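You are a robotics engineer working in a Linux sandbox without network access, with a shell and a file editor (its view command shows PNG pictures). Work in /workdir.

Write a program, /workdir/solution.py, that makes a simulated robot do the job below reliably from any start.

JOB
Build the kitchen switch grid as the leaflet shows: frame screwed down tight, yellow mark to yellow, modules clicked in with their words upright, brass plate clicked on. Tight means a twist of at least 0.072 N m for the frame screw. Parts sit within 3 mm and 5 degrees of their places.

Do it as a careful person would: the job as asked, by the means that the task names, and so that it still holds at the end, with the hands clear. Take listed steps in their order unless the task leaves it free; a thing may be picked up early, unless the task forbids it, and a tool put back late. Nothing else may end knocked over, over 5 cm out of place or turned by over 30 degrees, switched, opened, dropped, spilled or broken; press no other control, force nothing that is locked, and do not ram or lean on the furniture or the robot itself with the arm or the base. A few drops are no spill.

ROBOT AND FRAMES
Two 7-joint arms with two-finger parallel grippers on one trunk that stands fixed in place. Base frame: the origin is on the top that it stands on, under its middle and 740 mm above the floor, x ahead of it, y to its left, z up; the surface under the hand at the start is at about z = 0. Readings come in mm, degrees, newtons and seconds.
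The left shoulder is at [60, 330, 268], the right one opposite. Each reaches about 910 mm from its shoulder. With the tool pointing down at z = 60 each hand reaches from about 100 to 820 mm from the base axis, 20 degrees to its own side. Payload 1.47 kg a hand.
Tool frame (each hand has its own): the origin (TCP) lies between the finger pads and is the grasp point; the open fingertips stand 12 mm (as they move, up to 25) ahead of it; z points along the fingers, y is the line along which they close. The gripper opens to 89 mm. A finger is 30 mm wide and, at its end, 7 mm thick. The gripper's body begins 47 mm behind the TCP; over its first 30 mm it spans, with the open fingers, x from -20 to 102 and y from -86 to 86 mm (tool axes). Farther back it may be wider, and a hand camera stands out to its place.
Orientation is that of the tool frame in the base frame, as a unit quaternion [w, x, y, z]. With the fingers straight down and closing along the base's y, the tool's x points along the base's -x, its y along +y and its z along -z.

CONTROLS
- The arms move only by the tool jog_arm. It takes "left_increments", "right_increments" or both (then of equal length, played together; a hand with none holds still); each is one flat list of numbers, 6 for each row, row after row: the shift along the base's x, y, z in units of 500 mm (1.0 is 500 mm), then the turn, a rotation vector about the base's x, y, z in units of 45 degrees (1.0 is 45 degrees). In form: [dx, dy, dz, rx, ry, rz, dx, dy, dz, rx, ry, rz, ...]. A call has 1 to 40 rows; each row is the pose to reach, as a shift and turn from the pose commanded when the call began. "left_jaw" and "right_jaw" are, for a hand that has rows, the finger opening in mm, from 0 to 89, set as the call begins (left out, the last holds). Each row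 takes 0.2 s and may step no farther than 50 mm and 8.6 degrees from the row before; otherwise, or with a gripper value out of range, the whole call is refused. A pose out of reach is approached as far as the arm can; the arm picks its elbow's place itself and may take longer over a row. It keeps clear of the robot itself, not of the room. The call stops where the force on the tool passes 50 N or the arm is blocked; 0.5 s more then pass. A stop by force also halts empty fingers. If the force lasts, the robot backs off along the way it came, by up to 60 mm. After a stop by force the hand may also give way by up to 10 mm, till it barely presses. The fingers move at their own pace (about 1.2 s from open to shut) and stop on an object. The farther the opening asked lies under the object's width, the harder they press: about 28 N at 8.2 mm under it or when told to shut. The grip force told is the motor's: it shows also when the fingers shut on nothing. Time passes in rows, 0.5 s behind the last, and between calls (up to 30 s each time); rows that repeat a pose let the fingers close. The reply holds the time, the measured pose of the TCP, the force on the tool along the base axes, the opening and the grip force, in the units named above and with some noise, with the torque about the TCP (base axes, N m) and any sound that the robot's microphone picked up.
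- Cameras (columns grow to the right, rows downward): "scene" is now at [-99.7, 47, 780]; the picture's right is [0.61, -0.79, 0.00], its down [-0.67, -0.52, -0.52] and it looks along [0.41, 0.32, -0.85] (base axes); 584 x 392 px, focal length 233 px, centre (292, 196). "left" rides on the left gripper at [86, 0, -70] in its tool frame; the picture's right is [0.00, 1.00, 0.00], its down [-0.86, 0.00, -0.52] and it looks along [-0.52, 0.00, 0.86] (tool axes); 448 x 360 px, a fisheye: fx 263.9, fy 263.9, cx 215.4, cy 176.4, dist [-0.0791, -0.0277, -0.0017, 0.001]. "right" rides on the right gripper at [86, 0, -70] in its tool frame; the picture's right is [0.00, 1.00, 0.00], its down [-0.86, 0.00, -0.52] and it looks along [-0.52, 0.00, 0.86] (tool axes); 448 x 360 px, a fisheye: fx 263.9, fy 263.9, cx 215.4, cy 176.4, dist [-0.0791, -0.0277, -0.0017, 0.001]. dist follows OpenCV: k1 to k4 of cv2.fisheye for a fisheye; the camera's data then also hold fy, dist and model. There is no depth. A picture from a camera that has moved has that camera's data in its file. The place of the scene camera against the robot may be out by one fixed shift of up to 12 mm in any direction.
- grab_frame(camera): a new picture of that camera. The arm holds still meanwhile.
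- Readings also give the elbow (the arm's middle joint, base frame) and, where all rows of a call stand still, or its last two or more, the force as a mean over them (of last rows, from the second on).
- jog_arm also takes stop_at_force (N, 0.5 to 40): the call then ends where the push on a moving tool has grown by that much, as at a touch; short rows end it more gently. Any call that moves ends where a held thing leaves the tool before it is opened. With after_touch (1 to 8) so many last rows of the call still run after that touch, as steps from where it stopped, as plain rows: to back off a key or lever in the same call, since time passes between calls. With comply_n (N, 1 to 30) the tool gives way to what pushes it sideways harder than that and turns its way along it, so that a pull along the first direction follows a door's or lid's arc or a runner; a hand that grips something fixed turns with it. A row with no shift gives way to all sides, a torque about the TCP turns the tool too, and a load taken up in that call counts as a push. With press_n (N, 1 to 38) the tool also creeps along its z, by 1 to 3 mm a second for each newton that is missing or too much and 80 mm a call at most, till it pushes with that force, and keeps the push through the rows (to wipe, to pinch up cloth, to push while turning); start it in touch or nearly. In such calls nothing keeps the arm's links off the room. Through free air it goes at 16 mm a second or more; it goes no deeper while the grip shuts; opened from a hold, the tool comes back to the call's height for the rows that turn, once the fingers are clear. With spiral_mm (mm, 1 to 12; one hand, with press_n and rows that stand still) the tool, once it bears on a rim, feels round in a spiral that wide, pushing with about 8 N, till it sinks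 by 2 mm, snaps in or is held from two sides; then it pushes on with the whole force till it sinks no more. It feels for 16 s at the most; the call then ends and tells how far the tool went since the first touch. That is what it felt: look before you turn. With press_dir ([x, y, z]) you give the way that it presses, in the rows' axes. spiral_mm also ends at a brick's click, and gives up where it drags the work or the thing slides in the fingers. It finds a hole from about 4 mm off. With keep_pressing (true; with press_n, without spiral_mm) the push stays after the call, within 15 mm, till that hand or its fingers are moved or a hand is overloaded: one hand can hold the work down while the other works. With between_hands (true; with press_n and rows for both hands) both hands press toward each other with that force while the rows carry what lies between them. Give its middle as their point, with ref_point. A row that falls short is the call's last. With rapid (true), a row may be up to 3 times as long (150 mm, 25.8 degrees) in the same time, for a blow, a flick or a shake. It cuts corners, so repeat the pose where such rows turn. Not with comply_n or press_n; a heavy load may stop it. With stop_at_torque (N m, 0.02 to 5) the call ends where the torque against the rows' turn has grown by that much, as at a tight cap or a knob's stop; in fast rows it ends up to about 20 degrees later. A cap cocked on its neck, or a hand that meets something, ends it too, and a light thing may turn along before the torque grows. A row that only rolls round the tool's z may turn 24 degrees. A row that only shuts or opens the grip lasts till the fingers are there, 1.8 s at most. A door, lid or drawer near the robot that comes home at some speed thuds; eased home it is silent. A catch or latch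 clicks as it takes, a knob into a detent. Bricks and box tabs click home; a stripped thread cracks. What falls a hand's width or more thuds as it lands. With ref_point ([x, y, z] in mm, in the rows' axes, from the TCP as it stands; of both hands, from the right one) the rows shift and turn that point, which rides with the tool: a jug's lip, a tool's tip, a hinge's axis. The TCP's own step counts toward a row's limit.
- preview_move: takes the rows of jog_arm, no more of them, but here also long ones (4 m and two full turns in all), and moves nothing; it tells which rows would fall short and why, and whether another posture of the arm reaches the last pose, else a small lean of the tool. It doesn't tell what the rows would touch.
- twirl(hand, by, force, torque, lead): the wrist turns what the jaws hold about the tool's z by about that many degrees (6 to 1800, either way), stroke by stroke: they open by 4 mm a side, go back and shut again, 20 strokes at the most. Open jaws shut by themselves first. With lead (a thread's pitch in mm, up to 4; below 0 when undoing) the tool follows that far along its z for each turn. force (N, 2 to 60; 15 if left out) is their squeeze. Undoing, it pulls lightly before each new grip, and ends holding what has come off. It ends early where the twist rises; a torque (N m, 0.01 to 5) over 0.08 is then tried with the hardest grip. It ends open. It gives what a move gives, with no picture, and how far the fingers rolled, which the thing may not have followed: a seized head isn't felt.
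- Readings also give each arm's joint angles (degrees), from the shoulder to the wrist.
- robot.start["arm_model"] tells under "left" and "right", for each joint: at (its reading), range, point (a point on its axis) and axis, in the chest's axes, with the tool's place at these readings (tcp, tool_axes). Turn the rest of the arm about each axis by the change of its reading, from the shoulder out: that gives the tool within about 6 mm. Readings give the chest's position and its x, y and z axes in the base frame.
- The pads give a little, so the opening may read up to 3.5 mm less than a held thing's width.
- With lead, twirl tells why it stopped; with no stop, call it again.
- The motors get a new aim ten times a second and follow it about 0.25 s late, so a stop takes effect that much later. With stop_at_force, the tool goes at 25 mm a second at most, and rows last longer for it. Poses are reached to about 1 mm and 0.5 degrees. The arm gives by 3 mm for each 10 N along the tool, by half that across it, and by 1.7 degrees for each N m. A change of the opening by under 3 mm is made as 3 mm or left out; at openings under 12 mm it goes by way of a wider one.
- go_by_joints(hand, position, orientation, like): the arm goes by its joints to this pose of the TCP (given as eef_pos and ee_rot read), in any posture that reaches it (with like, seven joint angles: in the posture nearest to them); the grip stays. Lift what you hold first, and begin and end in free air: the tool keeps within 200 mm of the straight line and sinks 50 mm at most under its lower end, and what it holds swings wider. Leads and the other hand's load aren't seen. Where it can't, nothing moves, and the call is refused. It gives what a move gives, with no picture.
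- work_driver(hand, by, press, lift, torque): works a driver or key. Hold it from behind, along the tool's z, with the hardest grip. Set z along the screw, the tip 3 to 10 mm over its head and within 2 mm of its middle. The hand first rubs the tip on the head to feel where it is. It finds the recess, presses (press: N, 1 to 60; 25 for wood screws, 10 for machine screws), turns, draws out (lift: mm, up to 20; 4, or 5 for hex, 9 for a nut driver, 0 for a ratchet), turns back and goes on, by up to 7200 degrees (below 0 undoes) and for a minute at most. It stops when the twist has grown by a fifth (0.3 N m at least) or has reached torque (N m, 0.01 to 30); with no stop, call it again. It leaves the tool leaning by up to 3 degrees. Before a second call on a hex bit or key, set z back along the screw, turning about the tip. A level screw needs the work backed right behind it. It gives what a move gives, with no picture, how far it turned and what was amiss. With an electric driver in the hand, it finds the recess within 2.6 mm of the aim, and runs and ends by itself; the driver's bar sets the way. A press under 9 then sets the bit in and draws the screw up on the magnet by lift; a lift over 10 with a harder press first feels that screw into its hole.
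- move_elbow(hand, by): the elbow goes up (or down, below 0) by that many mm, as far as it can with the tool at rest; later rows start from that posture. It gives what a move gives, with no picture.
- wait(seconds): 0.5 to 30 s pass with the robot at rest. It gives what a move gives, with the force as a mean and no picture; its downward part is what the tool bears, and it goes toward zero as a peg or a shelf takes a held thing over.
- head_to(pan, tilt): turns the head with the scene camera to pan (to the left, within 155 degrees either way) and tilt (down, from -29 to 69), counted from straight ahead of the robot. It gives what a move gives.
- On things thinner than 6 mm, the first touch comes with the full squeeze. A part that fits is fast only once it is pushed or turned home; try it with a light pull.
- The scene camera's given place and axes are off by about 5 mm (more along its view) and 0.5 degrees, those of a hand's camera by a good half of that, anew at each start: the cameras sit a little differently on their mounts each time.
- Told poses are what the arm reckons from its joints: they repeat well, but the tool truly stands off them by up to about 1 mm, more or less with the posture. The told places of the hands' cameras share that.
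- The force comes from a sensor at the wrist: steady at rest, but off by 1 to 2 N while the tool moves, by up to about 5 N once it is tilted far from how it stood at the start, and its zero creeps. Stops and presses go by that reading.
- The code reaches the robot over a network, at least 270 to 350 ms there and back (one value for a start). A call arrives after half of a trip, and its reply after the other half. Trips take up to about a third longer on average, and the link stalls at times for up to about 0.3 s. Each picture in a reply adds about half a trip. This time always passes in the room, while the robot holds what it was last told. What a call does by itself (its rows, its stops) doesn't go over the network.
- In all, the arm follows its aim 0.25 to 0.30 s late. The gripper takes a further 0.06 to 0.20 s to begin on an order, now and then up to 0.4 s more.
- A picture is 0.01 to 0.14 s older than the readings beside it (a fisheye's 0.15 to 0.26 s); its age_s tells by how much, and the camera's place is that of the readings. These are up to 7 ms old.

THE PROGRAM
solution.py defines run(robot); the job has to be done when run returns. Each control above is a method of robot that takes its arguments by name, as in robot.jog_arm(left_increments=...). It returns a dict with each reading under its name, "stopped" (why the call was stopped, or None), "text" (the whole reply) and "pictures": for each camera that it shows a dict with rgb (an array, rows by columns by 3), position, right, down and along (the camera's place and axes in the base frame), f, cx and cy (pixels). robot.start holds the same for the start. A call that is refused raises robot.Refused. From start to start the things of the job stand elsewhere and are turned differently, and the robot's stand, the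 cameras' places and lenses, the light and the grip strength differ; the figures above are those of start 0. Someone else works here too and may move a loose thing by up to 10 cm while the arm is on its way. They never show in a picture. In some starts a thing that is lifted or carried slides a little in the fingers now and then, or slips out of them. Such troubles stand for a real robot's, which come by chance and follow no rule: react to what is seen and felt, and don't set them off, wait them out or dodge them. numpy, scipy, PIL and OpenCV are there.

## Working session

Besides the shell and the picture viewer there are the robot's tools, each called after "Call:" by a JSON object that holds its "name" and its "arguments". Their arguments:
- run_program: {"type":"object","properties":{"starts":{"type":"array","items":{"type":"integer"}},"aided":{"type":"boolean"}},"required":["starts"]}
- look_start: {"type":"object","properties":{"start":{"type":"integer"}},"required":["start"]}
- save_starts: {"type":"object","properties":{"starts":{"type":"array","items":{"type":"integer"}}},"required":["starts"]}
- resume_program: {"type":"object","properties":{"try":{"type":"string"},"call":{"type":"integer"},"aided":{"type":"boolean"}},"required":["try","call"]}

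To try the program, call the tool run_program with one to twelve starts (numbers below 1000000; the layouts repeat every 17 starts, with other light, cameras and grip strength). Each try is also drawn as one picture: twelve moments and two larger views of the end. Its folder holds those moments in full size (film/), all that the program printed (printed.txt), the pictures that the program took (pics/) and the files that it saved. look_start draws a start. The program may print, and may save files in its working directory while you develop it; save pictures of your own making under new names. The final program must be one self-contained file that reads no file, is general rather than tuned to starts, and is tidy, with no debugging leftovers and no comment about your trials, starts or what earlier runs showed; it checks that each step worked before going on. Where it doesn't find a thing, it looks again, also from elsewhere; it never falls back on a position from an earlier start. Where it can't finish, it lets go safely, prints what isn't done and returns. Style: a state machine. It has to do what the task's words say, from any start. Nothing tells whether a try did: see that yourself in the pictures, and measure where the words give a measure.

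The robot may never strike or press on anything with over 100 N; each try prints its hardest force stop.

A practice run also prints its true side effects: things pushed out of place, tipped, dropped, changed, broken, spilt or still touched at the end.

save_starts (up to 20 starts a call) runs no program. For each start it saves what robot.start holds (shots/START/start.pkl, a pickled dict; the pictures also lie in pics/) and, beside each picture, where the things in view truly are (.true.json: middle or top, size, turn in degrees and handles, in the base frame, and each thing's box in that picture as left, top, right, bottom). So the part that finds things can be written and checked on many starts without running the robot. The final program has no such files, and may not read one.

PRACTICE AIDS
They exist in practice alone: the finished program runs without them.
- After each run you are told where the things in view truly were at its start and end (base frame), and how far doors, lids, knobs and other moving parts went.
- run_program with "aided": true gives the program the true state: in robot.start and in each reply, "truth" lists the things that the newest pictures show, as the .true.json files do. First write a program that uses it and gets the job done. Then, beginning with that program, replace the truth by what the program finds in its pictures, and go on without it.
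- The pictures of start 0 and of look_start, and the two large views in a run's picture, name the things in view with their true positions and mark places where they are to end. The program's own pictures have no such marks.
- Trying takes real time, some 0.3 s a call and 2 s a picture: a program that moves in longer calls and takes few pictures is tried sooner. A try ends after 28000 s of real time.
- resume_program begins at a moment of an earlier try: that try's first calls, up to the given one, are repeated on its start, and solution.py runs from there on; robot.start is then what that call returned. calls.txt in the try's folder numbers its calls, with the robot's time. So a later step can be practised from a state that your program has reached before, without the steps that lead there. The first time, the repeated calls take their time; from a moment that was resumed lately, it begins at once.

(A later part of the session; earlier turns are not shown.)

```bash
cd /workdir && cat src/s30_sight.py src/s40_things.py
```

```text
# ---------------------------------------------------------------- pictures and edge models

EDGE = 0.035       # step in log brightness per pixel that counts as half an edge


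def sample(image, uv):
    spots = np.asarray(uv, np.float32).reshape(-1, 1, 2)
    values = [cv2.remap(image, spots[i:i + 30000], None, cv2.INTER_LINEAR, borderMode=cv2.BORDER_REPLICATE)
              for i in range(0, len(spots), 30000)]
    return np.concatenate(values or [np.zeros((0, image.shape[2]))]).reshape(*uv.shape[:-1], image.shape[2])


def blur(image, sigma):
    return cv2.GaussianBlur(image, (0, 0), sigma)


def edge_field(tone, step=EDGE):
    """Per pixel: how surely an edge runs there, times the cosine and sine of twice its direction."""
    gx, gy = cv2.Sobel(tone, -1, 1, 0, scale=1 / 8), cv2.Sobel(tone, -1, 0, 1, scale=1 / 8)
    xx, yy, xy = (gx * gx).mean(2), (gy * gy).mean(2), (gx * gy).mean(2)
    return np.dstack([yy - xx, -2 * xy]) / (xx + yy + step ** 2)[..., None]


def doubled(directions):
    u, v = np.moveaxis(unit(directions), -1, 0)
    return np.stack([u * u - v * v, 2 * u * v], -1)


def through_box(points, eye, low, high):
    """Where the lines from the points (0) to the eye (1) enter and leave a box."""
    way = eye - points + 1e-9
    a, b = (low - points) / way, (high - points) / way
    return np.maximum(np.minimum(a, b).max(-1), 0), np.minimum(np.maximum(a, b).min(-1), 1)


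class View:
    """One picture with its lens, its camera's pose and the parts of the robot that hide things in it."""

    def __init__(self, rig, camera, picture):
        self.camera, self.mounts, self.told = camera, rig.mounts, camera_pose(picture)
        self.tools = {hand: rig.tool(hand) for hand in HANDS}
        self.focal = np.array([picture['f'], picture.get('fy', picture['f'])])
        self.centre, self.dist = np.array([picture['cx'], picture['cy']]), picture.get('dist')
        rgb = picture['rgb'].astype(np.float32)
        self.image = blur(rgb, 0.7) + 0.12 * np.median(rgb) + 1
        self.field = edge_field(np.log(self.image))
        self.window = np.ones((*rgb.shape[:2], 1), np.float32)
        if camera in HANDS:
            self.told = pose(-rig.camera_shift[camera]) @ self.told
            self.tools[camera] = self.told @ inverse(CAMERA)
            v, u = np.indices(rgb.shape[:2])
            self.window[(v > 312) | (np.hypot(u - 224, v - 180) > 226)] = 0
        self.window[[0, 1, -2, -1]] = self.window[:, [0, 1, -2, -1]] = 0
        balls, self.fingers = [POST_BALLS], []
        for hand in HANDS:
            centres, radii, link = rig.balls(hand)
            bulky = (link < 8) & (radii > 6) & (np.linalg.norm(centres[0] - self.eye, axis=1) > radii + 22)
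            balls.append(np.c_[centres[0], radii][bulky])
            half, tip = rig.width(hand) / 2, finger_reach(rig.width(hand))
            for side in (0, 180):
                self.fingers.append((inverse(self.tools[hand] @ turn(Z, side)),
                                     (-16, half - 0.3, tip - 55), (16, half + 11, tip + 0.7)))
        self.balls = np.concatenate(balls)

    @property
    def pose(self):
        return self.told @ self.mounts[self.camera]

    @property
    def eye(self):
        return self.pose[:3, 3]

    def project(self, points):
        p = apply(inverse(self.pose), points)
        if self.dist is None:
            return p[..., :2] / np.maximum(p[..., 2:], 1) * self.focal + self.centre
        off = np.hypot(p[..., :1], p[..., 1:2]) + 1e-9
        angle = np.minimum(np.arctan2(off, p[..., 2:]), 1.25)
        bent = angle * np.polyval([*self.dist[::-1], 1], angle * angle)
        return p[..., :2] * bent / off * self.focal + self.centre

    def sees(self, points, room=None):
        """Which of the points are in the picture with nothing of the robot or the room before them."""
        seen = sample(self.window, self.project(points))[:, 0] > 0.99
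        points, eye = points[seen], self.eye
        rays, centres = unit(points - eye), self.balls[:, :3] - eye
        depth = rays @ centres.T
        free = ~((depth > 0) & ((centres ** 2).sum(1) - depth ** 2 < self.balls[:, 3] ** 2)
                 & (depth - self.balls[:, 3] < np.linalg.norm(points - eye, axis=1)[:, None])).any(1)
        boxes = [(inverse(T), -half, half) for parts in room.boxes.values() for T, half in parts] if room else []
        for T, low, high in self.fingers + boxes:
            enter, leave = through_box(apply(T, points), apply(T, eye), low, high)
            free &= enter >= leave
        seen[seen] = free
        return seen

    def edge_points(self, points, tangents, reach):
        """The picture's edge nearest to each projected point: place, normal and strength."""
        uv = self.project(points)
        along = unit(self.project(points + 0.5 * tangents) - uv)
        normal = along[:, ::-1] * (-1, 1)
        offsets = span(-reach - 1, reach + 1, 0.25)
        profile = sample(self.image, uv[:, None, None] + offsets[:, None, None] * normal[:, None, None]
                         + np.array([[-1], [0], [1]]) * along[:, None, None]).mean(2)
        slope = np.sqrt(((profile[:, 4:] - profile[:, :-4]) ** 2).mean(2)) / profile.mean((1, 2))[:, None]
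        before, at, after = slope[:, :-2], slope[:, 1:-1], slope[:, 2:]
        merit = np.where((at >= before) & (at >= after), np.sqrt(at), 0) * np.exp(-(offsets[3:-3] / reach) ** 2)
        best = np.arange(len(uv)), merit.argmax(1)
        fine = (before - after)[best] / np.minimum((before - 2 * at + after)[best], -1e-6) / 8
        found = uv + normal * (offsets[3:-3][best[1]] + np.clip(fine, -0.2, 0.2))[:, None]
        return found, normal, at[best] * (merit[best] > 0)


def slab(x, y, z0, z1):
    return (-x, -y, z0), (x, y, z1)


def outline(x0, x1, y0, y1, z):
    corners = [(x0, y0, z), (x1, y0, z), (x1, y1, z), (x0, y1, z)]
    return list(zip(corners, corners[1:] + corners[:1]))


def box_lines(boxes):
    lines = []
    for (x0, y0, z0), (x1, y1, z1) in boxes:
        bottom, top = outline(x0, x1, y0, y1, z0), outline(x0, x1, y0, y1, z1)
        lines += bottom + top + [(a[0], b[0]) for a, b in zip(bottom, top)]
    return lines


class Shape:
    """A thing's edges in its own frame: lines, level rings (x, y, z, radius) and rods (z0, z1, radius)."""

    def __init__(self, step, lines=(), rings=(), rods=(), solids=()):
        self.step, self.rods, self.solids = step, rods, solids
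        pieces = [self.stroke(a, b) for a, b in lines]
        for x, y, z, radius in rings:
            a = np.linspace(0, 2 * np.pi, max(8, int(6.3 * radius / step)), endpoint=False)
            c, s = np.cos(a), np.sin(a)
            pieces.append(np.c_[x + radius * c, y + radius * s, z + 0 * a, -s, c, 0 * a])
        self.marks = np.concatenate(pieces)

    def stroke(self, a, b):
        way = np.subtract(b, a, dtype=float)
        count = round(np.linalg.norm(way) / self.step)
        return np.c_[a + np.outer((np.arange(count) + 0.5) / max(count, 1), way), np.tile(unit(way), (count, 1))]

    def edges(self, view, T):
        """Points and tangents, in the thing's frame, of the edges that the view shows at this pose."""
        eye = apply(inverse(T), view.eye)
        side = unit(np.cross(Z, eye))
        marks = np.concatenate([self.marks] + [self.stroke(s * r * side + z0 * Z, s * r * side + z1 * Z)
                                               for z0, z1, r in self.rods for s in (-1, 1)])
        points, way = marks[:, :3], eye - marks[:, :3]
        seen = np.linalg.norm(np.cross(unit(way), marks[:, 3:]), axis=1) > 0.35
        for low, high in self.solids:
            enter, leave = through_box(points, eye, np.add(low, 0.2), np.subtract(high, 0.2))
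            seen &= enter >= leave
        for z0, z1, radius in self.rods:
            enter, leave = through_box(points, eye, (-999, -999, z0 + 0.2), (999, 999, z1 - 0.2))
            nearest = np.clip(-(points * way)[:, :2].sum(1) / ((way[:, :2] ** 2).sum(1) + 1e-9), enter, leave)
            seen &= (enter >= leave) | (np.hypot(*(points + nearest[:, None] * way)[:, :2].T) > 0.9 * radius)
        seen[seen] = view.sees(apply(T, points[seen]))
        return points[seen], marks[seen, 3:]


def likeness(shape, views, T, offsets=((0, 0, 0),), fields=None):
    """How well the pictures show the shape's edges (1: all of them) at the pose plus each offset."""
    total, count = np.zeros(len(offsets)), 0.15 * len(shape.marks)
    for view, field in zip(views, fields or [view.field for view in views]):
        points, tangents = shape.edges(view, T)
        points, tangents = apply(T, points), tangents @ T[:3, :3].T
        wanted = doubled(view.project(points + tangents) - view.project(points))
        total += (sample(field, view.project(points + np.asarray(offsets)[:, None])) * wanted).sum((1, 2))
        count += len(points)
    return total / count


def nudge(twist):
    return pose(twist[:3], cv2.Rodrigues(np.radians(twist[3:]))[0])


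def adjust(sights, place, count, reaches):
    """Find the unknowns x, each likely within 1, for which the poses place(x) put edges on edges.

    A sight is a view and a function that gives the edges which it shows at a pose.
    """
    def misses(x):
        return np.concatenate([((view.project(apply(T, points)) - found) * normal).sum(1)
                               for T, (view, points, found, normal, _) in zip(place(x), seen)])

    x = np.zeros(count)
    for reach in reaches:
        seen = []
        for T, (view, edges) in zip(place(x), sights):
            points, tangents = edges(view, T)
            seen.append((view, points, *view.edge_points(apply(T, points), tangents @ T[:3, :3].T, reach)))
        strength = np.concatenate([entry[-1] for entry in seen])
        miss, start = misses(x), x
        slopes = np.transpose([misses(x + 0.01 * dx) - miss for dx in np.eye(count)]) / 0.01
        for scale in np.geomspace(reach, max(0.4, reach / 5), 6):
            weight = strength / (strength + EDGE) / (1 + ((miss + slopes @ (x - start)) / scale) ** 2)
            weighted = slopes.T * weight
            x = np.linalg.solve(weighted @ slopes + np.eye(count), weighted @ (slopes @ start - miss))
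    return place(x)[0]


def fit(shape, views, T, freedom, reaches=(3, 2, 1.5)):
    """Refine a pose; the rows of freedom are its likely errors, as shifts and turns in the thing's frame."""
    return adjust([(view, shape.edges) for view in views], lambda x: [T @ nudge(x @ freedom)] * len(views),
                  len(freedom), reaches)


def freedoms(*sizes, axes=np.eye(3)):
    """Likely errors along and about three axes (columns, in the thing's frame); zero sizes are left out."""
    return (np.kron(np.eye(2), axes.T) * np.array(sizes)[:, None])[np.nonzero(sizes)]


def search(shape, views, poses, radius, step, freedom, keep=4):
    """Try each pose at all level offsets within the radius, refine the best; gives (likeness, pose)."""
    offsets = np.array([(x, y, 0) for x in span(-radius, radius, step) for y in span(-radius, radius, step)])
    pixels = [step * view.focal[0] / np.linalg.norm(poses[0][:3, 3] - view.eye) for view in views]
    fields = [blur(view.field, 0.2 + size / 2) for view, size in zip(views, pixels)]
    scores = np.array([likeness(shape, views, T, offsets, fields) for T in poses])
    results = []
    for i in np.argsort(-scores.max(1))[:keep]:
        T = fit(shape, views, pose(offsets[scores[i].argmax()]) @ poses[i], freedom, (1.5 + max(pixels), 2, 1.5))
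        results.append((likeness(shape, views, T)[0], T))
    return max(results, key=lambda result: result[0])


class TableMap:
    """The pictures laid onto a level plane and merged: log colour, less that of the bare table."""

    def __init__(self, views, room, T, half_x, half_y, cell):
        self.cell = cell
        xs, ys = span(-half_x, half_x, cell), span(-half_y, half_y, cell)
        self.points = apply(T, np.dstack([*np.meshgrid(xs, ys), np.zeros((len(ys), len(xs)))]))
        size, coarse = (len(xs), len(ys)), (len(xs) // 4, len(ys) // 4)
        probes = cv2.resize(self.points, coarse)
        total, self.weight = np.zeros(self.points.shape, np.float32), np.zeros(size[::-1], np.float32)
        for view in views:
            seen = view.sees(probes.reshape(-1, 3), room).reshape(coarse[::-1])
            if seen.sum() < 50:
                continue
            tone = np.log(sample(view.image, view.project(self.points)))
            small = cv2.resize(tone, coarse, interpolation=cv2.INTER_AREA)
            steep = (view.eye - probes)[..., 2] / np.linalg.norm(view.eye - probes, axis=2)
            table = np.median(small[seen & (steep >= np.median(steep[seen]))], 0)
            for tolerance in (0.25, 0.15, 0.1):
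                off = small - table
                bare = seen * np.exp(-(off ** 2).mean(2) / tolerance ** 2 - off.var(2) / 0.04 ** 2)
                bare = bare.astype(np.float32)[..., None]
                table = (blur(bare * small, 12 / cell) + 1e-3 * table) / (blur(bare, 12 / cell)[..., None] + 1e-3)
            weight = (cv2.resize(np.float32(seen), size) > 0.99) \
                * cv2.resize(steep ** 4 * (300 / (view.eye[2] - T[2, 3])) ** 2, size)
            total += weight[..., None] * (tone - cv2.resize(table, size))
            self.weight += weight
        self.colour = total / (self.weight[..., None] + 1e-4)

    def peaks(self, merit, count, apart_by):
        """The best places of a merit map, as (merit, point)."""
        merit, found = merit.copy(), []
        for _ in range(count):
            i = np.unravel_index(merit.argmax(), merit.shape)
            found.append((float(merit[i]), self.points[i]))
            merit[np.linalg.norm(self.points - self.points[i], axis=2) < apart_by] = -1
        return found


# ---------------------------------------------------------------- the things of the job

def mirrored(lines):
    return [(np.multiply(a, flip), np.multiply(b, flip)) for a, b in lines for flip in ((1, 1, 1), (1, -1, 1))]


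def windows(half_x, half_y, z):
    return [line for x in (-31, 0, 31) for y in (-31, 31)
            for line in outline(x - half_x, x + half_x, y - half_y, y + half_y, z)]


OPEN_FINGERS = Shape(3, mirrored([((-14.4, 44.4, -20), (-14.4, 44.4, 5)), ((-10, 44.4, 9.8), (9, 44.4, 9.8)),
                                  ((15, 52, -4), (15, 52, 7)), ((15, 47, 9.8), (15, 50.5, 9.8))]))
BOX = Shape(8, outline(-69, 69, -69, 69, 58.6) + outline(-66, 66, -66, 66, 58.6)
            + outline(-119.6, 119.6, -99.6, 109.6, 18) + outline(-35, 35, 75, 103.3, 18.3)[1:]
            + outline(48, 62, -8, 8, 50)[::2] + outline(-48, -62, -8, 8, 50)[::2],
            [(x, 0, 50, 2) for x in (-56, 56)],
            solids=[slab(69, 69, 18, 50)] + [((x, -69, 50), (x + 3, 69, 58.6)) for x in (-69, 66)]
            + [((-69, y, 50), (69, y + 3, 58.6)) for y in (-69, 66)])
LEVEL = freedoms(5, 5, 0, 0, 0, 5)


def calibrate(views, box):
    """Find how the hand cameras sit on their mounts, from pictures of the box and the open fingers."""
    mounts = views[0].mounts

    def place(x):
        for hand, twist in zip(HANDS, x[4:].reshape(2, 6)):
            mounts[hand] = nudge(twist * (2, 2, 3, 0.2, 0.2, 0.2))
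        return [box @ nudge(x[:4] @ freedoms(10, 10, 0.4, 0, 0, 3))] * len(views) \
            + [view.tools[view.camera] for view in views]

    def fingers(*_):
        return OPEN_FINGERS.marks[:, :3], OPEN_FINGERS.marks[:, 3:]

    return adjust([(view, BOX.edges) for view in views] + [(view, fingers) for view in views],
                  place, 16, (14, 10, 6, 4, 2.5, 1.5, 1.5))


def lying(tilt, height, roll=0):
    """Pose of a thing on its side, its z axis along x and rising by tilt."""
    return shift(z=height) @ turn(Y, 90 - tilt) @ turn(Z, roll)


@dataclass(eq=False)
class Kind:
    """What a sort of thing looks like; its z axis points up when it is fitted or used."""
    shape: Shape
    bulk: list      # boxes that hold it
    rests: list     # (pose on the table with yaw 0, period of its yaw); the first is the usual one
    spot: float     # radius of its patch of colour
    middle: float   # z of that patch


MODULE_BULK = [slab(10.5, 18, -22, 0), slab(13, 21, 0, 2.7), slab(11.25, 16, 2.7, 12.5)]
MODULE = Kind(Shape(4, box_lines(MODULE_BULK), solids=MODULE_BULK), MODULE_BULK + [((-8, -5, 12), (8, 14, 16))],
              [(lying(6.5, 13, 180), 360), (lying(7.8, 20.8, 90), 360), (shift(z=22), 180),
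               (shift(z=14.5) @ turn(X, 180), 180)], 13, -4)
SCREW = Kind(Shape(2, rings=[(0, 0, 0, 4.5), (0, 0, 4, 4.2), (0, 0, -20, 1.8)], rods=[(-20, 0, 2), (0, 4, 4.5)]),
             [slab(2, 2, -20, 0), slab(4.5, 4.5, 0, 4)], [(lying(7, 4.5), 360)], 5, -6)
DRIVER = Kind(Shape(5, rings=[(0, 0, 1, 1.6), (0, 0, 100, 11), (0, 0, 124, 13.3), (0, 0, 188, 16.8), (0, 0, 203, 11)],
                    rods=[(0, 100, 2.75), (100, 124, 13.5), (124, 145, 14.4), (145, 188, 16.6), (188, 200, 16)]),
              [slab(3, 3, 0, 100), slab(14, 14, 100, 140), slab(17, 17, 140, 204)], [(lying(4.3, 3.3), 360)], 17, 156)
FRAME = Kind(Shape(8, outline(-73, 73, -73, 73, 0) + windows(10.8, 18.3, 0), [(x, 0, 0, 2.5) for x in (-56, 56)]),
             [slab(73, 73, -12, 0)], [(shift(z=34), 180)], 55, 0)
PLATE = Kind(Shape(8, outline(-73, 73, -73, 73, 0) + windows(12, 16.5, 0)),
             [slab(73, 73, -9, 0)], [(shift(z=31), 180)], 55, 0)
BLOCK = Kind(Shape(6, box_lines([slab(40, 22, -20, 0)]), solids=[slab(40, 22, -20, 0)]),
             [slab(40, 22, -20, 0)], [(shift(z=20), 180)], 22, 0)

# Colours against the bare table, in log units: brightness, red less green, green less blue; and their spread.
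GREY, BRASS = ((-0.11, -0.09, -0.18), (0.3, 0.06, 0.08)), ((0.1, 0.07, 0.35), (0.6, 0.08, 0.16))
WOOD, STEEL = ((-0.15, 0.18, 0.18), (0.2, 0.06, 0.07)), ((0.0, -0.07, -0.15), (0.7, 0.06, 0.11))
RED, ORANGE = ((-0.35, 0.75, -0.09), (0.45, 0.35, 0.16)), ((-0.1, 0.36, 0.57), (0.4, 0.12, 0.3))
BLACK, WHITE = ((-0.65, -0.06, -0.16), (0.35, 0.08, 0.1)), ((0.44, -0.07, -0.14), (0.3, 0.06, 0.08))
BEIGE = ((0.33, -0.01, 0.02), (0.2, 0.05, 0.07))


def tint(log_rgb):
    return log_rgb @ np.array([(1 / 3, 1, 0), (1 / 3, -1, 1), (1 / 3, 0, -1)], np.float32)


def closeness(log_rgb, colour):
    return np.exp(-(((tint(log_rgb) - colour[0]) / colour[1]) ** 2).sum(-1)).astype(np.float32)


def patches(table, room, kind, colour, count):
    """Places on a table map where a patch of this colour and size lies outside the known things."""
    alike = closeness(table.colour, colour) * (table.weight > 0.02) * (room.distance(table.points) > 2)
    size = kind.spot / table.cell
    merit = blur(alike, 0.6 * size) - blur(alike, 1.8 * size)
    return table.peaks(merit, count, 2.5 * kind.spot + 10)


def best_views(views, point, count):
    """The nearest views that show the point."""
    showing = [view for view in views if view.sees(point[None])[0]]
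    return sorted(showing, key=lambda view: np.linalg.norm(view.eye - point))[:count]


def settle(kind, views, point, rests):
    """How a thing lies whose patch of colour is near the point; gives (likeness, pose)."""
    results = []
    for rest, period in rests:
        middle = apply(rest, (0, 0, kind.middle))
        size = np.abs(np.array(kind.bulk) - (0, 0, kind.middle)).max()
        poses = [flat(*point[:2], yaw) @ shift(-middle[0], -middle[1]) @ rest
                 for yaw in range(0, period, 4 if size > 60 else 12)]
        step = 1.5 if kind is SCREW else 3
        results.append(search(kind.shape, views, poses, 0.4 * kind.spot + 5, step,
                              freedoms(4, 4, 0.3, 0, 0, 6, axes=rest[:3, :3].T)))
    return results
```

```bash
cd /workdir && cat dev/data.py dev/c9.py dev/c10.py dev/x1.py dev/lib.py dev/mock.py dev/pk.py dev/c8.py; ls runs | tail -40; ls sv/0 shots | head -60
```

```text
from lib import *
import lay,time
class R:
    Refused=Exception
    def __init__(s,st): s.start=st
def rig_of(s):
    st=load(f'/workdir/shots/{s}/start.pkl');return Rig(R(st)),st
def view_of(rig,f):
    d=load(f);rig.now=d['read'];v=View(rig,d['cam'],d);v.rgb=d['rgb'];v.truth=d.get('truth');v.f=f;v.tool={h:rig.tool(h) for h in HANDS};v.w={h:rig.width(h) for h in HANDS};return v
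def start_views(rig,st):
    rig.now=st;out=[]
    for c in ('scene','left','right'):
        v=View(rig,c,st['pictures'][c]);v.rgb=st['pictures'][c]['rgb'];out.append(v)
    return out
def views(rig,s,tag): return [view_of(rig,f) for f in sorted(glob.glob(f'/workdir/sv/{s}/*{tag}.pkl'))]
_T={}
def truth(s):
    if s not in _T:
        out={(t['name'],tuple(t['centre'])):t for t in lay.things(s)}
        for f in glob.glob(f'/workdir/sv/{s}/*survey.pkl'):
            for t in load(f)['truth']: out[(t['name'],tuple(t['centre']))]=t
        _T[s]=list(out.values())
    return _T[s]
def tt(s,name): return [t for t in truth(s) if name in t['name']]
def tpose(t): return flat(*t['centre'][:2],t['yaw'])
def tbox(s): return tpose(tt(s,'screw block')[0])@shift(-215,-75)
def draw(v,items,sc=3,crop=None,col=(0,255,0)):
    im=cv2.resize(v.rgb,None,fx=sc,fy=sc,interpolation=cv2.INTER_CUBIC);U=[]
    for sh,T in items:
        u=v.project(apply(T,sh.edges(v,T)[0]));U.append(u)
        for p in u: cv2.circle(im,tuple(np.int32((p+.5)*sc*16-8)),14,col,-1,cv2.LINE_AA,4)
    if crop is not None:
        c=v.project(items[0][1][:3,3]);im=cv2.getRectSubPix(im,(int(2*crop*sc),)*2,tuple(map(float,(c+.5)*sc)))
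    im=Image.fromarray(im);return im.rotate(180) if v.camera!='scene' else im
def ortho(v,T,hw,hh,res):
    u=span(-hw,hw,res);w=span(-hh,hh,res)[::-1]
    P=np.stack([*np.meshgrid(u,w),np.zeros((len(w),len(u)))],-1)
    uv=v.project(apply(T,P)).astype(np.float32);return cv2.remap(v.rgb,uv[...,0],uv[...,1],cv2.INTER_CUBIC)
def err(A,B):
    D=inverse(B)@A;return np.r_[D[:3,3],np.degrees(Rotation.from_matrix(D[:3,:3]).as_rotvec())]
from data import *
M=load('mounts3.pk');bad=[]
def tpart(t,kind):
    if kind is MODULE: return flat(*t['centre'][:2],t['yaw']+180)@shift(3.5)@kind.rests[0][0]
    if kind is SCREW: return flat(*t['centre'][:2],t['yaw']+180)@shift(8)@kind.rests[0][0]
    if kind is DRIVER: return flat(*t['centre'][:2],t['yaw']+180)@shift(-102)@kind.rests[0][0]
    return tpose(t)@kind.rests[0][0]
L=[('grid frame',FRAME,GREY),('brass',PLATE,BRASS),('screw block',BLOCK,WOOD),('driver',DRIVER,BLACK),('oven',MODULE,RED),('hob',MODULE,BLACK),('fridge',MODULE,WHITE),('neon',MODULE,ORANGE),('fuse',MODULE,BEIGE),('frame screw',SCREW,STEEL)]
def base_room(s,rig):
    B=tbox(s);l=tt(s,'leaflet')[0];room=Room();room.put('leaflet',tpose(l)@shift(0,-100)@turn(X,54),[((-215,0,-200),(215,330,3))])
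    room.put('box',B,[((-121,-101,0),(121,111,21)),((-70,-70,0),(70,70,60))])
    for h in HANDS: room.put(h,pose(rig.arms[h].foot),[slab(64,30,0,24),slab(30,64,0,24),slab(52,52,0,24),((-100,-25,0),(0,25,50))])
    return room
if __name__=='__main__':
  res={}
  for s in (map(int,sys.argv[1:]) if sys.argv[1:] else range(17)):
    rig,st=rig_of(s);rig.mounts.update(M[s]);V=views(rig,s,'survey')+views(rig,s,'box');B=tbox(s);t0=time.process_time();room=base_room(s,rig)
    m=TableMap(V,room,B@shift(50,-40,22),520,330,3)
    for name,kind,col in L:
        if kind is SCREW: m=TableMap(V,room,B@shift(100,-40,3),360,300,1.5)
        tr=tt(s,name);C=patches(m,room,kind,col,len(tr)+2);row=[]
        for merit,p in C:
            W=best_views(V,p,3)
            if not W: continue
            R=settle(kind,W,p,kind.rests);k=int(np.argmax([r[0] for r in R]));l,T=R[0]
            t=min(tr,key=lambda t:np.linalg.norm(tpart(t,kind)[:2,3]-T[:2,3]));G=tpart(t,kind);r0=kind.rests[0][0]
            e=err(T@inverse(r0),G@inverse(r0));e[5]=wrap(e[5],kind.rests[0][1]);hit=np.linalg.norm(apply(G,(0,0,kind.middle))[:2]-p[:2])<kind.spot+5
            res.setdefault(name,[]).append((s,hit,merit,l,max([r[0] for r in R[1:]],default=0),*e[[0,1,2,5]]))
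            if hit: room.put(name+str(merit),T,kind.bulk)
            if hit and (abs(e[5])>8 or np.abs(e[:2]).max()>3 or k): print(s,name,'merit',round(merit,2),[round(r[0],2) for r in R],e[[0,1,2,5]]);bad.append(draw(W[0],[(kind.shape,T)],5,30 if kind in(SCREW,MODULE) else 100).resize((300,300)))
    print(s,round(time.process_time()-t0,1),end='; ',flush=True)
  print()
  for k,a in res.items():
    a=np.array(a,float);h=a[a[:,1]>0];f=a[a[:,1]==0]
    print(k,len(h),'merit %.2f..%.2f false %.2f | like %.2f..%.2f other-rest gap %.2f false %.2f'%(h[:,2].min(),h[:,2].max(),f[:,2].max(),h[:,3].min(),h[:,3].max(),(h[:,3]-h[:,4]).min(),f[:,3].max()),'med',np.median(h[:,5:],0),'mad',1.5*np.median(abs(h[:,5:]-np.median(h[:,5:],0)),0))
  if bad: sheet(bad[:24],'a.png',8)
from c9 import *
ims=[];ims2=[]
for s in (1,4,8,13,6,9):
    rig,st=rig_of(s);rig.mounts.update(M[s]);V=views(rig,s,'survey')+views(rig,s,'box');B=tbox(s);room=base_room(s,rig)
    m=TableMap(V,room,B@shift(50,-40,22),520,330,3)
    p=patches(m,room,FRAME,GREY,1)[0][1];print(apply(inverse(tpose(tt(s,'grid frame')[0])),p))
    for name,kind,col in L[:-1]:
        for t in tt(s,name): room.put(name+str(t['centre']),tpart(t,kind),kind.bulk)
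    m=TableMap(V,room,B@shift(100,-40,3),360,300,1.5)
    im=np.clip(128*np.exp(m.colour*1.5),0,255).astype(np.uint8);im[m.weight<.02]=(0,0,90)
    for t in tt(s,'frame screw'):
        q=(apply(inverse(B@shift(100,-40)),t['centre'])[:2]+(360,300))/1.5;cv2.circle(im,tuple(np.int32(q)),18,(0,255,0),1)
    for me,p in patches(m,room,SCREW,STEEL,4):
        q=(apply(inverse(B@shift(100,-40)),p)[:2]+(360,300))/1.5;cv2.circle(im,tuple(np.int32(q)),14,(255,0,0),1)
    ims.append(Image.fromarray(im[::-1]))
    for t in tt(s,'frame screw'):
        v=best_views(V,np.array(t['centre']),1)[0];ims2.append(Image.fromarray(ortho(v,tpart(t,SCREW)@inverse(SCREW.rests[0][0])@shift(-8,0,3.5),20,20,.2)))
rig,st=rig_of(1);rig.mounts.update(M[1])
for f in sorted(glob.glob('../runs/004_start1/*screw.pkl'))+sorted(glob.glob('../runs/00[68]_start1/*.pkl')):
    d=load(f);rig.now=d['read'];v=View(rig,d['cam'],d);v.rgb=d['rgb']
    c=np.array([501,34,3.]) if 'pre' in f or 'screw' in f else apply(v.tools['left' if '008' in f else 'right'],(0,0,25))
    u=v.project(c);ims2.append(Image.fromarray(cv2.getRectSubPix(v.rgb,(90,90),tuple(map(float,u)))).resize((200,200),Image.BICUBIC).rotate(180))
sheet(ims,'a.png',3,1.3);sheet(ims2,'b.png',9)
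A=Image.open('a.png');Bi=Image.open('b.png');S=Image.new('RGB',(A.width,A.height+Bi.height));S.paste(A);S.paste(Bi,(0,A.height));S.save('a.png')


import pickle,time
def snap(rig,cam,tag):
    r=rig.call('grab_frame',camera=cam);d=dict(r['pictures'][cam]);d['cam']=cam;d['truth']=r.get('truth')
    d['read']={k:v for k,v in rig.now.items() if k not in('pictures','text','truth','arm_model')}
    snap.n=getattr(snap,'n',0)+1
    pickle.dump(d,open(f'{snap.n:03d}_{tag}.pkl','wb'))
CAMERA=np.array([86,0,-70.]);SIGHT=np.array([-.5175,0,.8557])
def eye(target,distance,yaw,tilt):
    T=down((0,0,0),yaw,tilt);return pose(np.array(target)-T[:3,:3]@(CAMERA+SIGHT*distance))@T
def run(robot):
    rig=Rig(robot);tr={t['name']:t for t in robot.start['truth']}
    b=tr['screw block'];box=flat(*b['centre'][:2],b['yaw'])@shift(-215,-75)
    l=tr.get('leaflet');L=flat(*l['centre'][:2],l['yaw']) if l else box@shift(140,300)
    rig.room.put('leaflet',L@shift(0,-96)@turn(X,54),[((-215,0,-120),(215,330,3))])
    rig.room.put('box',box,[((-120,-105,0),(120,108,24)),((-73,-73,0),(73,73,60))])
    yaw0=heading(box[:3,1])
    def view(hs,target,dist,yaws,tilt,tag):
        for h in hs:
            runs=[[eye(target,dist,y,tilt)] for y in yaws]
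            try:
                t=time.process_time();i=rig.reach(h,runs,gap=25);snap(rig,h,tag);return
            except Trouble as e: print('  !',tag,h,np.round(target),e)
    pts=[apply(box,(x,y,0)) for k,x in enumerate((-290,-80,130,340)) for y in (-210,-30,150)[::1 if k%2 else -1]]
    for p in pts:
        hs=('left','right') if p[1]>0 else ('right','left')
        view(hs,p,310,[0,60,-60,110,-110,180],-28,'survey')
    for h in ('right','left'):
        az=heading(box[:3,3]-rig.arms[h].foot)
        for dy,tilt in ((-110,0),(-30,-5),(40,5),(110,-10)):
            view([h],apply(box,(0,0,45)),215,[az+dy,az+dy*.7],tilt,'box')
    rig.park('left',rig.joints('right'));rig.park('right',rig.joints('left'))
    rig.call('head_to',pan=0,tilt=62);snap(rig,'scene','scene')
import glob,sys,pickle,json
sys.path.insert(0,'/workdir/dev')
for _f in sorted(glob.glob('/workdir/src/s*.py')): exec(compile(open(_f).read(),_f,'exec'))
from PIL import Image
from sheet import sheet
def load(f): return pickle.load(open(f,'rb'))
np.set_printoptions(precision=2,suppress=True,linewidth=170)
from lib import *
class Mock:
    class Refused(Exception): pass
    def __init__(s,n):
        s.start=load(f'/workdir/shots/{n}/start.pkl');import lay;s.start['truth']=lay.things(n)
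        s.now=dict(s.start);s.A={h:Arm(s.start['arm_model'][h],np.array(s.start['chest position'])) for h in HANDS};s.n=0
    def set(s,h,q):
        T=s.A[h].tcp(q);x,y,z,w=Rotation.from_matrix(T[:3,:3]).as_quat();s.now=dict(s.now);s.n+=1
        s.now.update({h+'_eef_pos':list(T[:3,3]),h+'_ee_rot':[w,x,y,z],h+'_joint angles':list(q),'stopped':None,'text':'','t':s.n});return s.now
    def go_by_joints(s,hand,position,orientation,like): return s.set(hand,np.array(like))
    def grab_frame(s,camera): return {'pictures':s.start['pictures']}
    def head_to(s,**k): return s.now
import pickle,glob,sys,numpy as np,cv2
sys.path.insert(0,'/workdir/dev')
from sheet import sheet
from PIL import Image
def load(f): return pickle.load(open(f,'rb'))
def show(files,out='/workdir/dev/a.png',cols=3,sc=1.4,crop=None):
    ims=[]
    for f in files:
        d=load(f); im=Image.fromarray(d['rgb'])
        if 'dist' in d: im=im.rotate(180)
        if crop: im=im.crop(crop)
        ims.append(im)
    sheet(ims,out,cols,sc,[f.split('/')[-1] for f in files])
if __name__=='__main__':
    a=sys.argv[1:]; crop=None
    if a[2].startswith('c='): crop=tuple(map(int,a.pop(2)[2:].split(',')))
    show(a[2:],cols=int(a[0]),sc=float(a[1]),crop=crop)
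from data import *
M=load('mounts3.pk')
MB=[slab(10.5,18,-22,0),slab(13,21,0,2.7),slab(11.25,16,2.7,12.5)]
MOD=Shape(4,box_lines(MB),solids=MB)
rig,st=rig_of(1);rig.mounts.update(M[1]);ims=[]
def old(f):
    d=load(f);rig.now=d['read'];v=View(rig,d['cam'],d);v.rgb=d['rgb'];v.f=f;return v
for f,back in [('018_start1/015_Boven',45),('019_start1/015_Bhob',45),('019_start1/043_Bfridge',45),('019_start1/072_Bfuse1',45),('019_start1/023_overhob',0),('019_start1/051_overfridge',0),('019_start1/080_overfuse1',0)]:
    v=old(f'../runs/{f}.pkl');tl=v.tools[v.camera];best=None
    for z in ((27.5,) if back==0 else (47,52,57,62,67,72,77)):
        T=fit(MOD,[v],tl@shift(z=z)@turn(Y,180)@turn(Z,180),freedoms(4,2,4,1,5,1),(7,4,2,1.5));l=likeness(MOD,[v],T)[0]
        if best is None or l>best[0]: best=l,T
    l,T=best;print(f,l.round(2),err(T,tl@turn(Y,180)@turn(Z,180)))
    ims+=[draw(v,[(MOD,T)],3,70),Image.fromarray(ortho(v,T@shift(z=12.5),20,21,.1))]
for f in('021_start1/022_neon','021_start1/024_neon'):
    v=old(f'../runs/{f}.pkl');ims.append(Image.fromarray(v.rgb).rotate(180))
for f in('013_start1/005_drv','013_start1/007_drv'):
    v=old(f'../runs/{f}.pkl');t=tt(1,'driver')[0];ims.append(Image.fromarray(ortho(v,tpose(t)@shift(z=11)@turn(Y,4.3),110,25,.25)))
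sheet(ims[:16],'a.png',6)
S=Image.open('a.png');S.paste(ims[16],(1700,850));S.paste(ims[17],(1700,1060));S.save('a.png')
002_start1
003_start1
004_start1
005_start1
006_start1
007_start1
008_start1
009_start1
010_start1
011_start1
012_start1
013_start1
014_start1
015_start1
016_start1
017_start1
018_start1
019_start1
020_start1
021_start1
022_start1
023_start1
024_start0
024_start8
025_start1
025_start10
025_start11
025_start12
025_start13
025_start2
025_start3
025_start4
025_start5
025_start6
025_start7
025_start9
026_start14
026_start15
026_start16
shots:
0
1
10
11
12
13
14
15
16
2
3
4
5
6
7
8
9

sv/0:
001_survey.pkl
002_survey.pkl
003_survey.pkl
004_survey.pkl
005_survey.pkl
006_survey.pkl
007_survey.pkl
008_survey.pkl
009_survey.pkl
010_survey.pkl
011_survey.pkl
012_box.pkl
013_box.pkl
014_box.pkl
015_box.pkl
016_box.pkl
017_box.pkl
018_box.pkl
019_box.pkl
020_scene.pkl
calls.txt
film
film.png
pics
printed.txt
solution.py
```

View /workdir/start0/pics/000_scene.png

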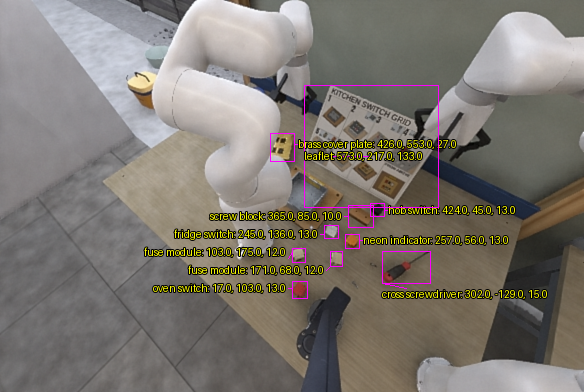

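```bash
cd /workdir && cat dev/base.py | head -130; for i in 2 5 6 7 8 11 12; do echo "#### e$i"; cat dev/e$i.py; done
```

```text
import numpy as np, cv2, math, json
from scipy.spatial.transform import Rotation as Rot
def q2R(q): return Rot.from_quat([q[1],q[2],q[3],q[0]]).as_matrix()
def R2q(R):
    x,y,z,w=Rot.from_matrix(R).as_quat(); return [float(w),float(x),float(y),float(z)]
def rot(ax,deg): 
    ax=np.array(ax,float); return Rot.from_rotvec(ax/np.linalg.norm(ax)*np.radians(deg)).as_matrix()
X,Y,Z=np.eye(3)
DOWN=np.diag([-1.,1,-1])
def down(yaw=0,pitch=0): return rot(Z,yaw)@rot(Y,-pitch)@DOWN
CAMP=np.array([86,0,-70.]); CAMA=np.array([-.5175,0,.8557])
class B:
    def __init__(s,robot):
        s.r=robot; s.last=robot.start; s.n=0
        s.cmd={h:(np.array(robot.start[h+'_eef_pos']),q2R(robot.start[h+'_ee_rot'])) for h in('left','right')}
    def pose(s,h): return np.array(s.last[h+'_eef_pos']),q2R(s.last[h+'_ee_rot'])
    def call(s,name,**k):
        s.last=getattr(s.r,name)(**k); s.n+=1; return s.last
    def sync(s,h): s.cmd[h]=s.pose(h)
    def move(s,h,p=None,R=None,jaw=None,step=40,astep=8,hold=0,show=False,**k):
        p0,R0=s.cmd[h]
        p=p0 if p is None else np.array(p,float); R=R0 if R is None else R
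        d=p-p0; rv=np.degrees(Rot.from_matrix(R@R0.T).as_rotvec())
        n=max(1,int(np.ceil(max(np.linalg.norm(d)/step,np.linalg.norm(rv)/astep))))
        fr=[(i+1)/n for i in range(n)]+[1]*hold
        rows=[float(v) for f in fr for v in list(d*f/500)+list(rv*f/45)]
        a={h+'_increments':rows}
        if jaw is not None: a[h+'_jaw']=jaw
        r=s.call('jog_arm',**a,**k)
        pm,Rm=s.pose(h)
        s.cmd[h]=(p,R)
        err=np.linalg.norm(pm-p)
        if r['stopped'] or err>3 or 'press_n' in k: s.sync(h)
        print(s.n,'move',h,np.round(p,1),'->',pm,'ang',round(np.degrees(Rot.from_matrix(Rm@R.T).magnitude()),2),'F',r[h+'_force'],'w',r[h+'_grip_width'],r['stopped'],list(r['pictures']), r[h+'_joint angles'])
        if show: print(r['text'])
        return r
    def look(s,h,target,dist,yaw=0,pitch=0,**k):
        R=down(yaw,pitch); c=np.array(target)-R@CAMA*dist
        s.move(h,c-R@CAMP,R,**k)
        return s.grab(h)
    def grab(s,c):
        return s.call('grab_frame',camera=c)
class Arm:
    def __init__(s,m,chest):
        s.at=np.array(m['at']);s.rng=np.array(m['range']);s.pt=np.array(m['point'])+chest
        s.ax=np.array(m['axis']);s.ax/=np.linalg.norm(s.ax,axis=1)[:,None]
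        s.tcp=np.array(m['tcp'])+chest;s.R=Rot.from_matrix(np.array(m['tool_axes']).T).as_matrix()
    def fk(s,q):
        R=np.eye(3);t=np.zeros(3);P=[];A=[]
        for i in range(7):
            P.append(R@s.pt[i]+t);A.append(R@s.ax[i])
            Ri=cv2.Rodrigues(s.ax[i]*np.radians(q[i]-s.at[i]))[0]
            t=t+R@(s.pt[i]-Ri@s.pt[i]);R=R@Ri
        return R@s.tcp+t,R@s.R,np.array(P),np.array(A)
    def ik(s,p,R,q0,it=60):
        q=np.array(q0,float)
        for k in range(it):
            pp,RR,P,A=s.fk(q)
            e=np.r_[p-pp,200*cv2.Rodrigues(R@RR.T)[0].ravel()]
            J=np.vstack([np.cross(A,pp-P).T,200*A.T])
            Ji=J.T@np.linalg.inv(J@J.T+100*np.eye(6))
            g=-np.radians(q)*np.array([0,0,1,0,.3,0,0])*(.5 if k<it-15 else 0)
            dq=np.degrees(Ji@e+(np.eye(7)-Ji@J)@g)
            dq*=min(1,20/max(1e-9,np.abs(dq).max()))
            q+=dq
            for j in (0,2,4,6): q[j]=(q[j]+180)%360-180
            q[[1,3,5]]=np.clip(q[[1,3,5]],s.rng[[1,3,5],0]+2,s.rng[[1,3,5],1]-2)
        return q,np.linalg.norm(e)
def arms(start): return {h:Arm(start['arm_model'][h],np.array(start['chest position'])) for h in('left','right')}
def goj(b,h,p,R,like=None):
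    A=arms(b.r.start)[h]
    if like is None:
        az=np.degrees(np.arctan2(p[1]-A.pt[0][1],p[0]-A.pt[0][0]))*A.ax[0][2]
        like,e=A.ik(np.array(p,float),R,[az,0,0,110,0,70,0])
    try:
        r=b.call('go_by_joints',hand=h,position=[float(v) for v in p],orientation=R2q(R),like=[float(v) for v in like])
    except b.r.Refused as ex:
        print('REFUSED',h,p,np.round(like),ex); return None
    b.sync(h)
    print(b.n,'goj',h,np.round(p,1),r[h+'_eef_pos'],'like',np.round(like),'got',np.round(r[h+'_joint angles']),r['stopped'],r['t'])
    return r
def _call(s,name,**k):
    r=getattr(s.r,name)(**k); s.n+=1
    if 'left_eef_pos' in r: s.last=r
    return r
B.call=_call
def _grab(s,c,tag=None):
    r=s.call('grab_frame',camera=c); p=r['pictures'][c]
    import pickle
    d=dict(p); d['read']={k:v for k,v in s.last.items() if k not in('pictures','text','truth','arm_model')}; d['truth']=r.get('truth'); d['cam']=c
    name=f'{s.n:03d}_{tag or c}'
    pickle.dump(d,open(name+'.pkl','wb'))
    return r
B.grab=_grab
def lookj(b,h,target,dist,yaw=0,pitch=0,tag=None):
    R=down(yaw,pitch); c=np.array(target)-R@CAMA*dist
    if goj(b,h,c-R@CAMP,R): return b.grab(h,tag)
def snd(r):
    return [l for l in r['text'].split('\n') if not l.startswith(('left_','right_','chest','head','t:','left joints','right joints'))]
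def _move(s,h,p=None,R=None,jaw=None,step=40,astep=8,hold=0,d=None,tag='',**k):
    p0,R0=s.cmd[h]
    p=p0 if p is None else np.array(p,float); R=R0 if R is None else R
    if d is not None: p=p+np.array(d,float)
    d=p-p0; rv=np.degrees(Rot.from_matrix(R@R0.T).as_rotvec())
    n=min(40-hold,max(1,int(np.ceil(max(np.linalg.norm(d)/step,np.linalg.norm(rv)/astep)))))
    fr=[(i+1)/n for i in range(n)]+[1]*hold
    a={h+'_increments':[float(v) for f in fr for v in list(d*f/500)+list(rv*f/45)]}
    if jaw is not None: a[h+'_jaw']=jaw
    r=s.call('jog_arm',**a,**k)
    pm,Rm=s.pose(h); s.cmd[h]=(p,R)
    if r['stopped'] or np.linalg.norm(pm-p)>3 or 'press_n' in k: s.cmd[h]=(pm,R)
    rep(s,h,tag,r,np.round(pm-p,1))
    return r
def rep(s,h,tag,r,e=''):
    print(s.n,tag,h[0],r[h+'_eef_pos'],e,'F',r[h+'_force'],'T',r[h+'_ft_torque'],'w',r[h+'_grip_width'],r[h+'_gripper_force'],(r['stopped'] or '')[:70],[x for x in snd(r) if x!=r['stopped']] or '')
B.move=_move
def truth(b,name):
    r=b.call('grab_frame',camera='scene')
    for t in r['truth']:
        if name in t['name']: print('   TRUE',t['name'],t['centre'],t['yaw'],t['tilt'],t['foot_top_z'])
def exact(b,h,p,R=None,tol=.25,n=3,**k):
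    p=np.array(p,float); b.move(h,p,R,**k)
    for i in range(n):
        e=p-b.pose(h)[0]
        if np.linalg.norm(e)<tol: break
        b.move(h,d=e,tag='fix')
def fr(z,x):
    z=np.array(z,float);x=np.array(x,float);z/=np.linalg.norm(z);x/=np.linalg.norm(x);return np.c_[x,np.cross(z,x),z]
#### e2
def run(robot):
    b=B(robot)
    goj(b,'left',[330,330,300],down(-40))
    box=[335,10,40]
    for yaw in (0,-60,-120,180,120):
        lookj(b,'right',box,230,yaw,-10,'box')
    lookj(b,'right',[335,-20,50],170,-90,0,'box')
    for yaw in (-14,-60,-104,166,120):
        lookj(b,'right',[350,-153,13],140,yaw,0,'oven')
    lookj(b,'right',[501,34,3],140,0,0,'screw')
    lookj(b,'right',[501,34,3],140,-70,0,'screw')
    goj(b,'right',[330,-330,300],down(0))
    for yaw in (40,90,150,-150):
        lookj(b,'left',[241,287,34],200,yaw,-10,'frame')
    for yaw in (40,90,150,-100):
        lookj(b,'left',[505,286,31],200,yaw,-10,'plate')
    # fingers: left horizontal-ish, right looks at it
    Rl=rot(X,-45)@down(90);Rr=rot(X,45)@down(-90)
    print(Rl,Rr)
    goj(b,'left',np.array([300,0,250])-Rl[:,2]*25,Rl)
    goj(b,'right',np.array([300,0,250])-Rr[:,2]*130,Rr)
    for w in (89,34,0):
        b.move('left',jaw=w,hold=6); b.grab('right','fing'); b.grab('left','own')
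    b.grab('scene')
#### e5
def run(robot):
    b=B(robot)
    H=np.array([300,-20,220.])
    RA=rot(X,-7)@fr([0,1,-1],[0,-1,-1]);RB=fr([0,-1,-1],[0,1,-1])
    print(RA@[-np.cos(.122),0,-np.sin(.122)],RB[:,2])
    goj(b,'right',H-RA@[-17,0,20.5],RA)
    goj(b,'left',H-RB[:,2]*70,RB)
    b.move('left',H-RB[:,2]*34,jaw=22,hold=4);b.grab('left','B')
    b.move('left',H-RB[:,2]*24.3,step=2)
    b.move('left',jaw=0,hold=5,tag='Bgrip')
    b.move('right',jaw=20,hold=4,tag='Aopen')
    b.move('right',d=-RA[:,2]*25);b.grab('left','B');b.grab('right','A');truth(b,'frame screw')
    b.move('right',d=-RA[:,2]*100)
    h='left'
    hole=np.array([340,50-56,0])
    goj(b,h,hole+[0,0,160],down(-90))
    goj(b,'right',[340,-170,130],rot(X,30)@down(90));b.move('right',jaw=89,hold=4)
    b.move(h,hole+[0,0,110]);b.grab(h,'B');b.grab('right','side');truth(b,'frame screw')
    b.move(h,hole+[0,0,85],step=1,stop_at_force=1.5,tag='touch');b.grab('right','side');truth(b,'frame screw')
    b.move(h,hold=3,tag='rest')
#### e6
def run(robot):
    b=B(robot);h='left'
    r=b.move(h,hold=2,press_n=3,spiral_mm=3,tag='spiral');b.grab('right','side');truth(b,'frame screw')
    for i in range(4):
        r=b.call('twirl',hand=h,by=1080,force=15,lead=.7);rep(b,h,'twirl',r);b.grab('right','side');truth(b,'frame screw')
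        if r['stopped']: break
#### e7
def run(robot):
    b=B(robot);h='left'
    import io,contextlib
    def yaw():
        for c in ('left','right'):
            r=b.call('grab_frame',camera=c)
            for t in r['truth']:
                if t['name']=='frame screw' and t['tilt']<20: return t['yaw'],t['centre'][2]
    def turn(a,**k):
        with contextlib.redirect_stdout(io.StringIO()): r=b.move(h,R=rot(Z,a)@b.cmd[h][1],astep=2,**k)
        R=b.pose(h)[1]
        print('turn',a,'hand',round(np.degrees(np.arctan2(R[1,0],R[0,0]))),r[h+'_ft_torque'][2],r[h+'_force'][2],r[h+'_grip_width'],r[h+'_eef_pos'][2],yaw(),snd(r))
        b.sync(h)
    print(yaw())
    b.move(h,jaw=0,hold=5);print(yaw())
    for i in range(5): turn(-10)
    turn(-40,stop_at_torque=.08)
    r=b.call('twirl',hand=h,by=180,force=60,torque=.1,lead=.7);rep(b,h,'twirl',r);print(yaw())
    r=b.call('twirl',hand=h,by=180,force=60,torque=.1);rep(b,h,'twirl',r);print(yaw())
    b.sync(h)
    b.move(h,jaw=0,hold=5);print(yaw())
    for i in range(4): turn(6)
#### e8
def run(robot):
    b=B(robot)
    H=np.array([300,-20,270.])
    RA=rot(X,-4.3)@fr([0,1,-1],[0,-1,-1]);RB=fr([0,-1,-1],[0,1,-1])
    goj(b,'right',H-RA@[0,0,14.5],RA)
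    goj(b,'left',H-RB[:,2]*130,RB)
    b.move('left',jaw=55,hold=4)
    b.move('left',H-RB[:,2]*(22+24),step=5,stop_at_force=4)
    b.move('left',jaw=0,hold=5,tag='Bgrip')
    b.move('right',jaw=55,hold=4,tag='Aopen')
    b.move('right',d=-RA[:,2]*140)
    h='left'
    hole=np.array([340,-6,0])
    goj(b,h,hole+[0,0,290],down(-90))
    goj(b,'right',[340,-190,130],rot(X,30)@down(90));b.move('right',jaw=89,hold=4)
    b.move(h,hole+[0,0,250],hold=2);b.grab(h,'B');b.grab('right','side');truth(b,'driver')
#### e11
def mod(b,c,yaw,target,Byaw,tag):
    a=rot(Z,yaw)@X;g=np.array([c[0],c[1],0])-18*a
    goj(b,'right',g+[0,0,150],down(yaw))
    b.move('right',g+[0,0,60],jaw=52,hold=2);b.grab('right','pre'+tag)
    b.move('right',g+[0,0,26],step=4,stop_at_force=3,tag='down')
    b.move('right',jaw=0,hold=5,tag='grip');b.grab('right','held'+tag)
    zt=b.pose('right')[0][2]
    b.move('right',d=[0,0,130])
    H=np.array([300,-20,220.])
    RA=rot(X,-7)@fr([0,1,-1],[0,-1,-1]);RB=fr([0,-1,-1],[0,1,-1])
    goj(b,'right',H-RA@[-18,0,zt-13.5],RA)
    goj(b,'left',H-RB[:,2]*85,RB)
    b.move('left',jaw=46,hold=4);b.grab('left','B'+tag)
    b.move('left',H-RB[:,2]*45);b.grab('left','B'+tag)
    b.move('left',H-RB[:,2]*27.5,step=3,stop_at_force=3);b.grab('left','B'+tag)
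    b.move('left',jaw=0,hold=5,tag='Bgrip')
    b.move('right',jaw=52,hold=4,tag='Aopen')
    b.move('right',d=-RA[:,2]*100);b.grab('left','B'+tag)
    goj(b,'right',[340,-170,130],rot(X,30)@down(90))
    goj(b,'left',np.r_[target,160],down(Byaw))
    b.move('left',np.r_[target,118],hold=2);b.grab('left','over'+tag);b.grab('right','side'+tag)
    b.move('left',np.r_[target,85],step=1.5,stop_at_force=3,tag='touch');b.grab('right','side'+tag)
def run(robot):
    b=B(robot)
    b.move('left',d=[0,150,100])
    b.move('right',d=[0,0,100])
    mod(b,(354,-154),-14,(371,81),90,'oven');truth(b,'oven')
    b.move('left',hold=2,press_n=10,spiral_mm=3,tag='spiral');b.grab('right','side');truth(b,'oven')
    b.move('left',hold=8,press_n=20,tag='press');b.grab('right','side');truth(b,'oven')
    b.move('left',hold=8,press_n=36,tag='press');b.grab('right','side');truth(b,'oven')
    b.move('left',jaw=44,hold=4)
    b.move('left',d=[0,0,60]);b.grab('left','done');b.grab('right','side');truth(b,'oven')
#### e12
import io,contextlib
def mod(b,A,c,yaw,target,Byaw,tag):
    Bh='left' if A=='right' else 'right'; s=1 if A=='right' else -1
    a=rot(Z,yaw)@X;g=np.array([c[0],c[1],0])-(18-3)*a
    with contextlib.redirect_stdout(io.StringIO()):
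        goj(b,Bh,[330,300*s,250],down(0))
        if not goj(b,A,g+[0,0,150],down(yaw)): return
        b.move(A,g+[0,0,60],jaw=52,hold=2);b.grab(A,'pre'+tag)
        b.move(A,g+[0,0,26],step=4,stop_at_force=3,tag='down')
        b.move(A,jaw=0,hold=5,tag='grip')
        zt=b.pose(A)[0][2]
        b.move(A,d=[0,0,130])
        H=np.array([300,-20,220.])
        RA=rot(X,-7*s)@fr([0,s,-1],[0,-s,-1]);RB=fr([0,-s,-1],[0,s,-1])
        goj(b,A,H-RA@[-18,0,zt-13.5],RA)
        goj(b,Bh,H-RB[:,2]*85,RB)
        b.move(Bh,jaw=46,hold=4);b.grab(Bh,'B'+tag)
        b.move(Bh,H-RB[:,2]*45);b.grab(Bh,'B'+tag)
        b.move(Bh,H-RB[:,2]*27.5,step=3,stop_at_force=3)
        b.move(Bh,jaw=0,hold=5,tag='Bgrip')
        b.move(A,jaw=52,hold=4,tag='Aopen')
        b.move(A,d=-RA[:,2]*100)
        goj(b,A,[330,-300*s,250],down(0))
        goj(b,Bh,np.r_[target,160],down(Byaw))
        b.move(Bh,np.r_[target,120],hold=2);b.grab(Bh,'over'+tag)
    b.move(Bh,np.r_[target,85],step=1.5,stop_at_force=3,tag='touch')
    b.move(Bh,hold=2,press_n=8,spiral_mm=3,tag='spiral')
    b.move(Bh,hold=4,press_n=5,comply_n=2,tag='ease')
    b.move(Bh,hold=10,press_n=37,comply_n=3,tag='press')
    b.move(Bh,jaw=44,hold=4)
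    b.move(Bh,d=[0,0,80]);truth(b,tag[:3])
def run(robot):
    b=B(robot)
    b.move('left',d=[0,0,100]);b.move('right',d=[0,0,100])
    mod(b,'right',(193,-143),61+180,(371,50),90,'hob')
    mod(b,'right',(274,-203),59+180,(371,19),90,'fridge')
    mod(b,'left',(124,-232),176,(309,81),-90,'neon')
    mod(b,'right',(146,70),287,(309,50),90,'fuse1')
    mod(b,'right',(163,138),13,(309,19),90,'fuse2')
    b.grab('left','done')
```

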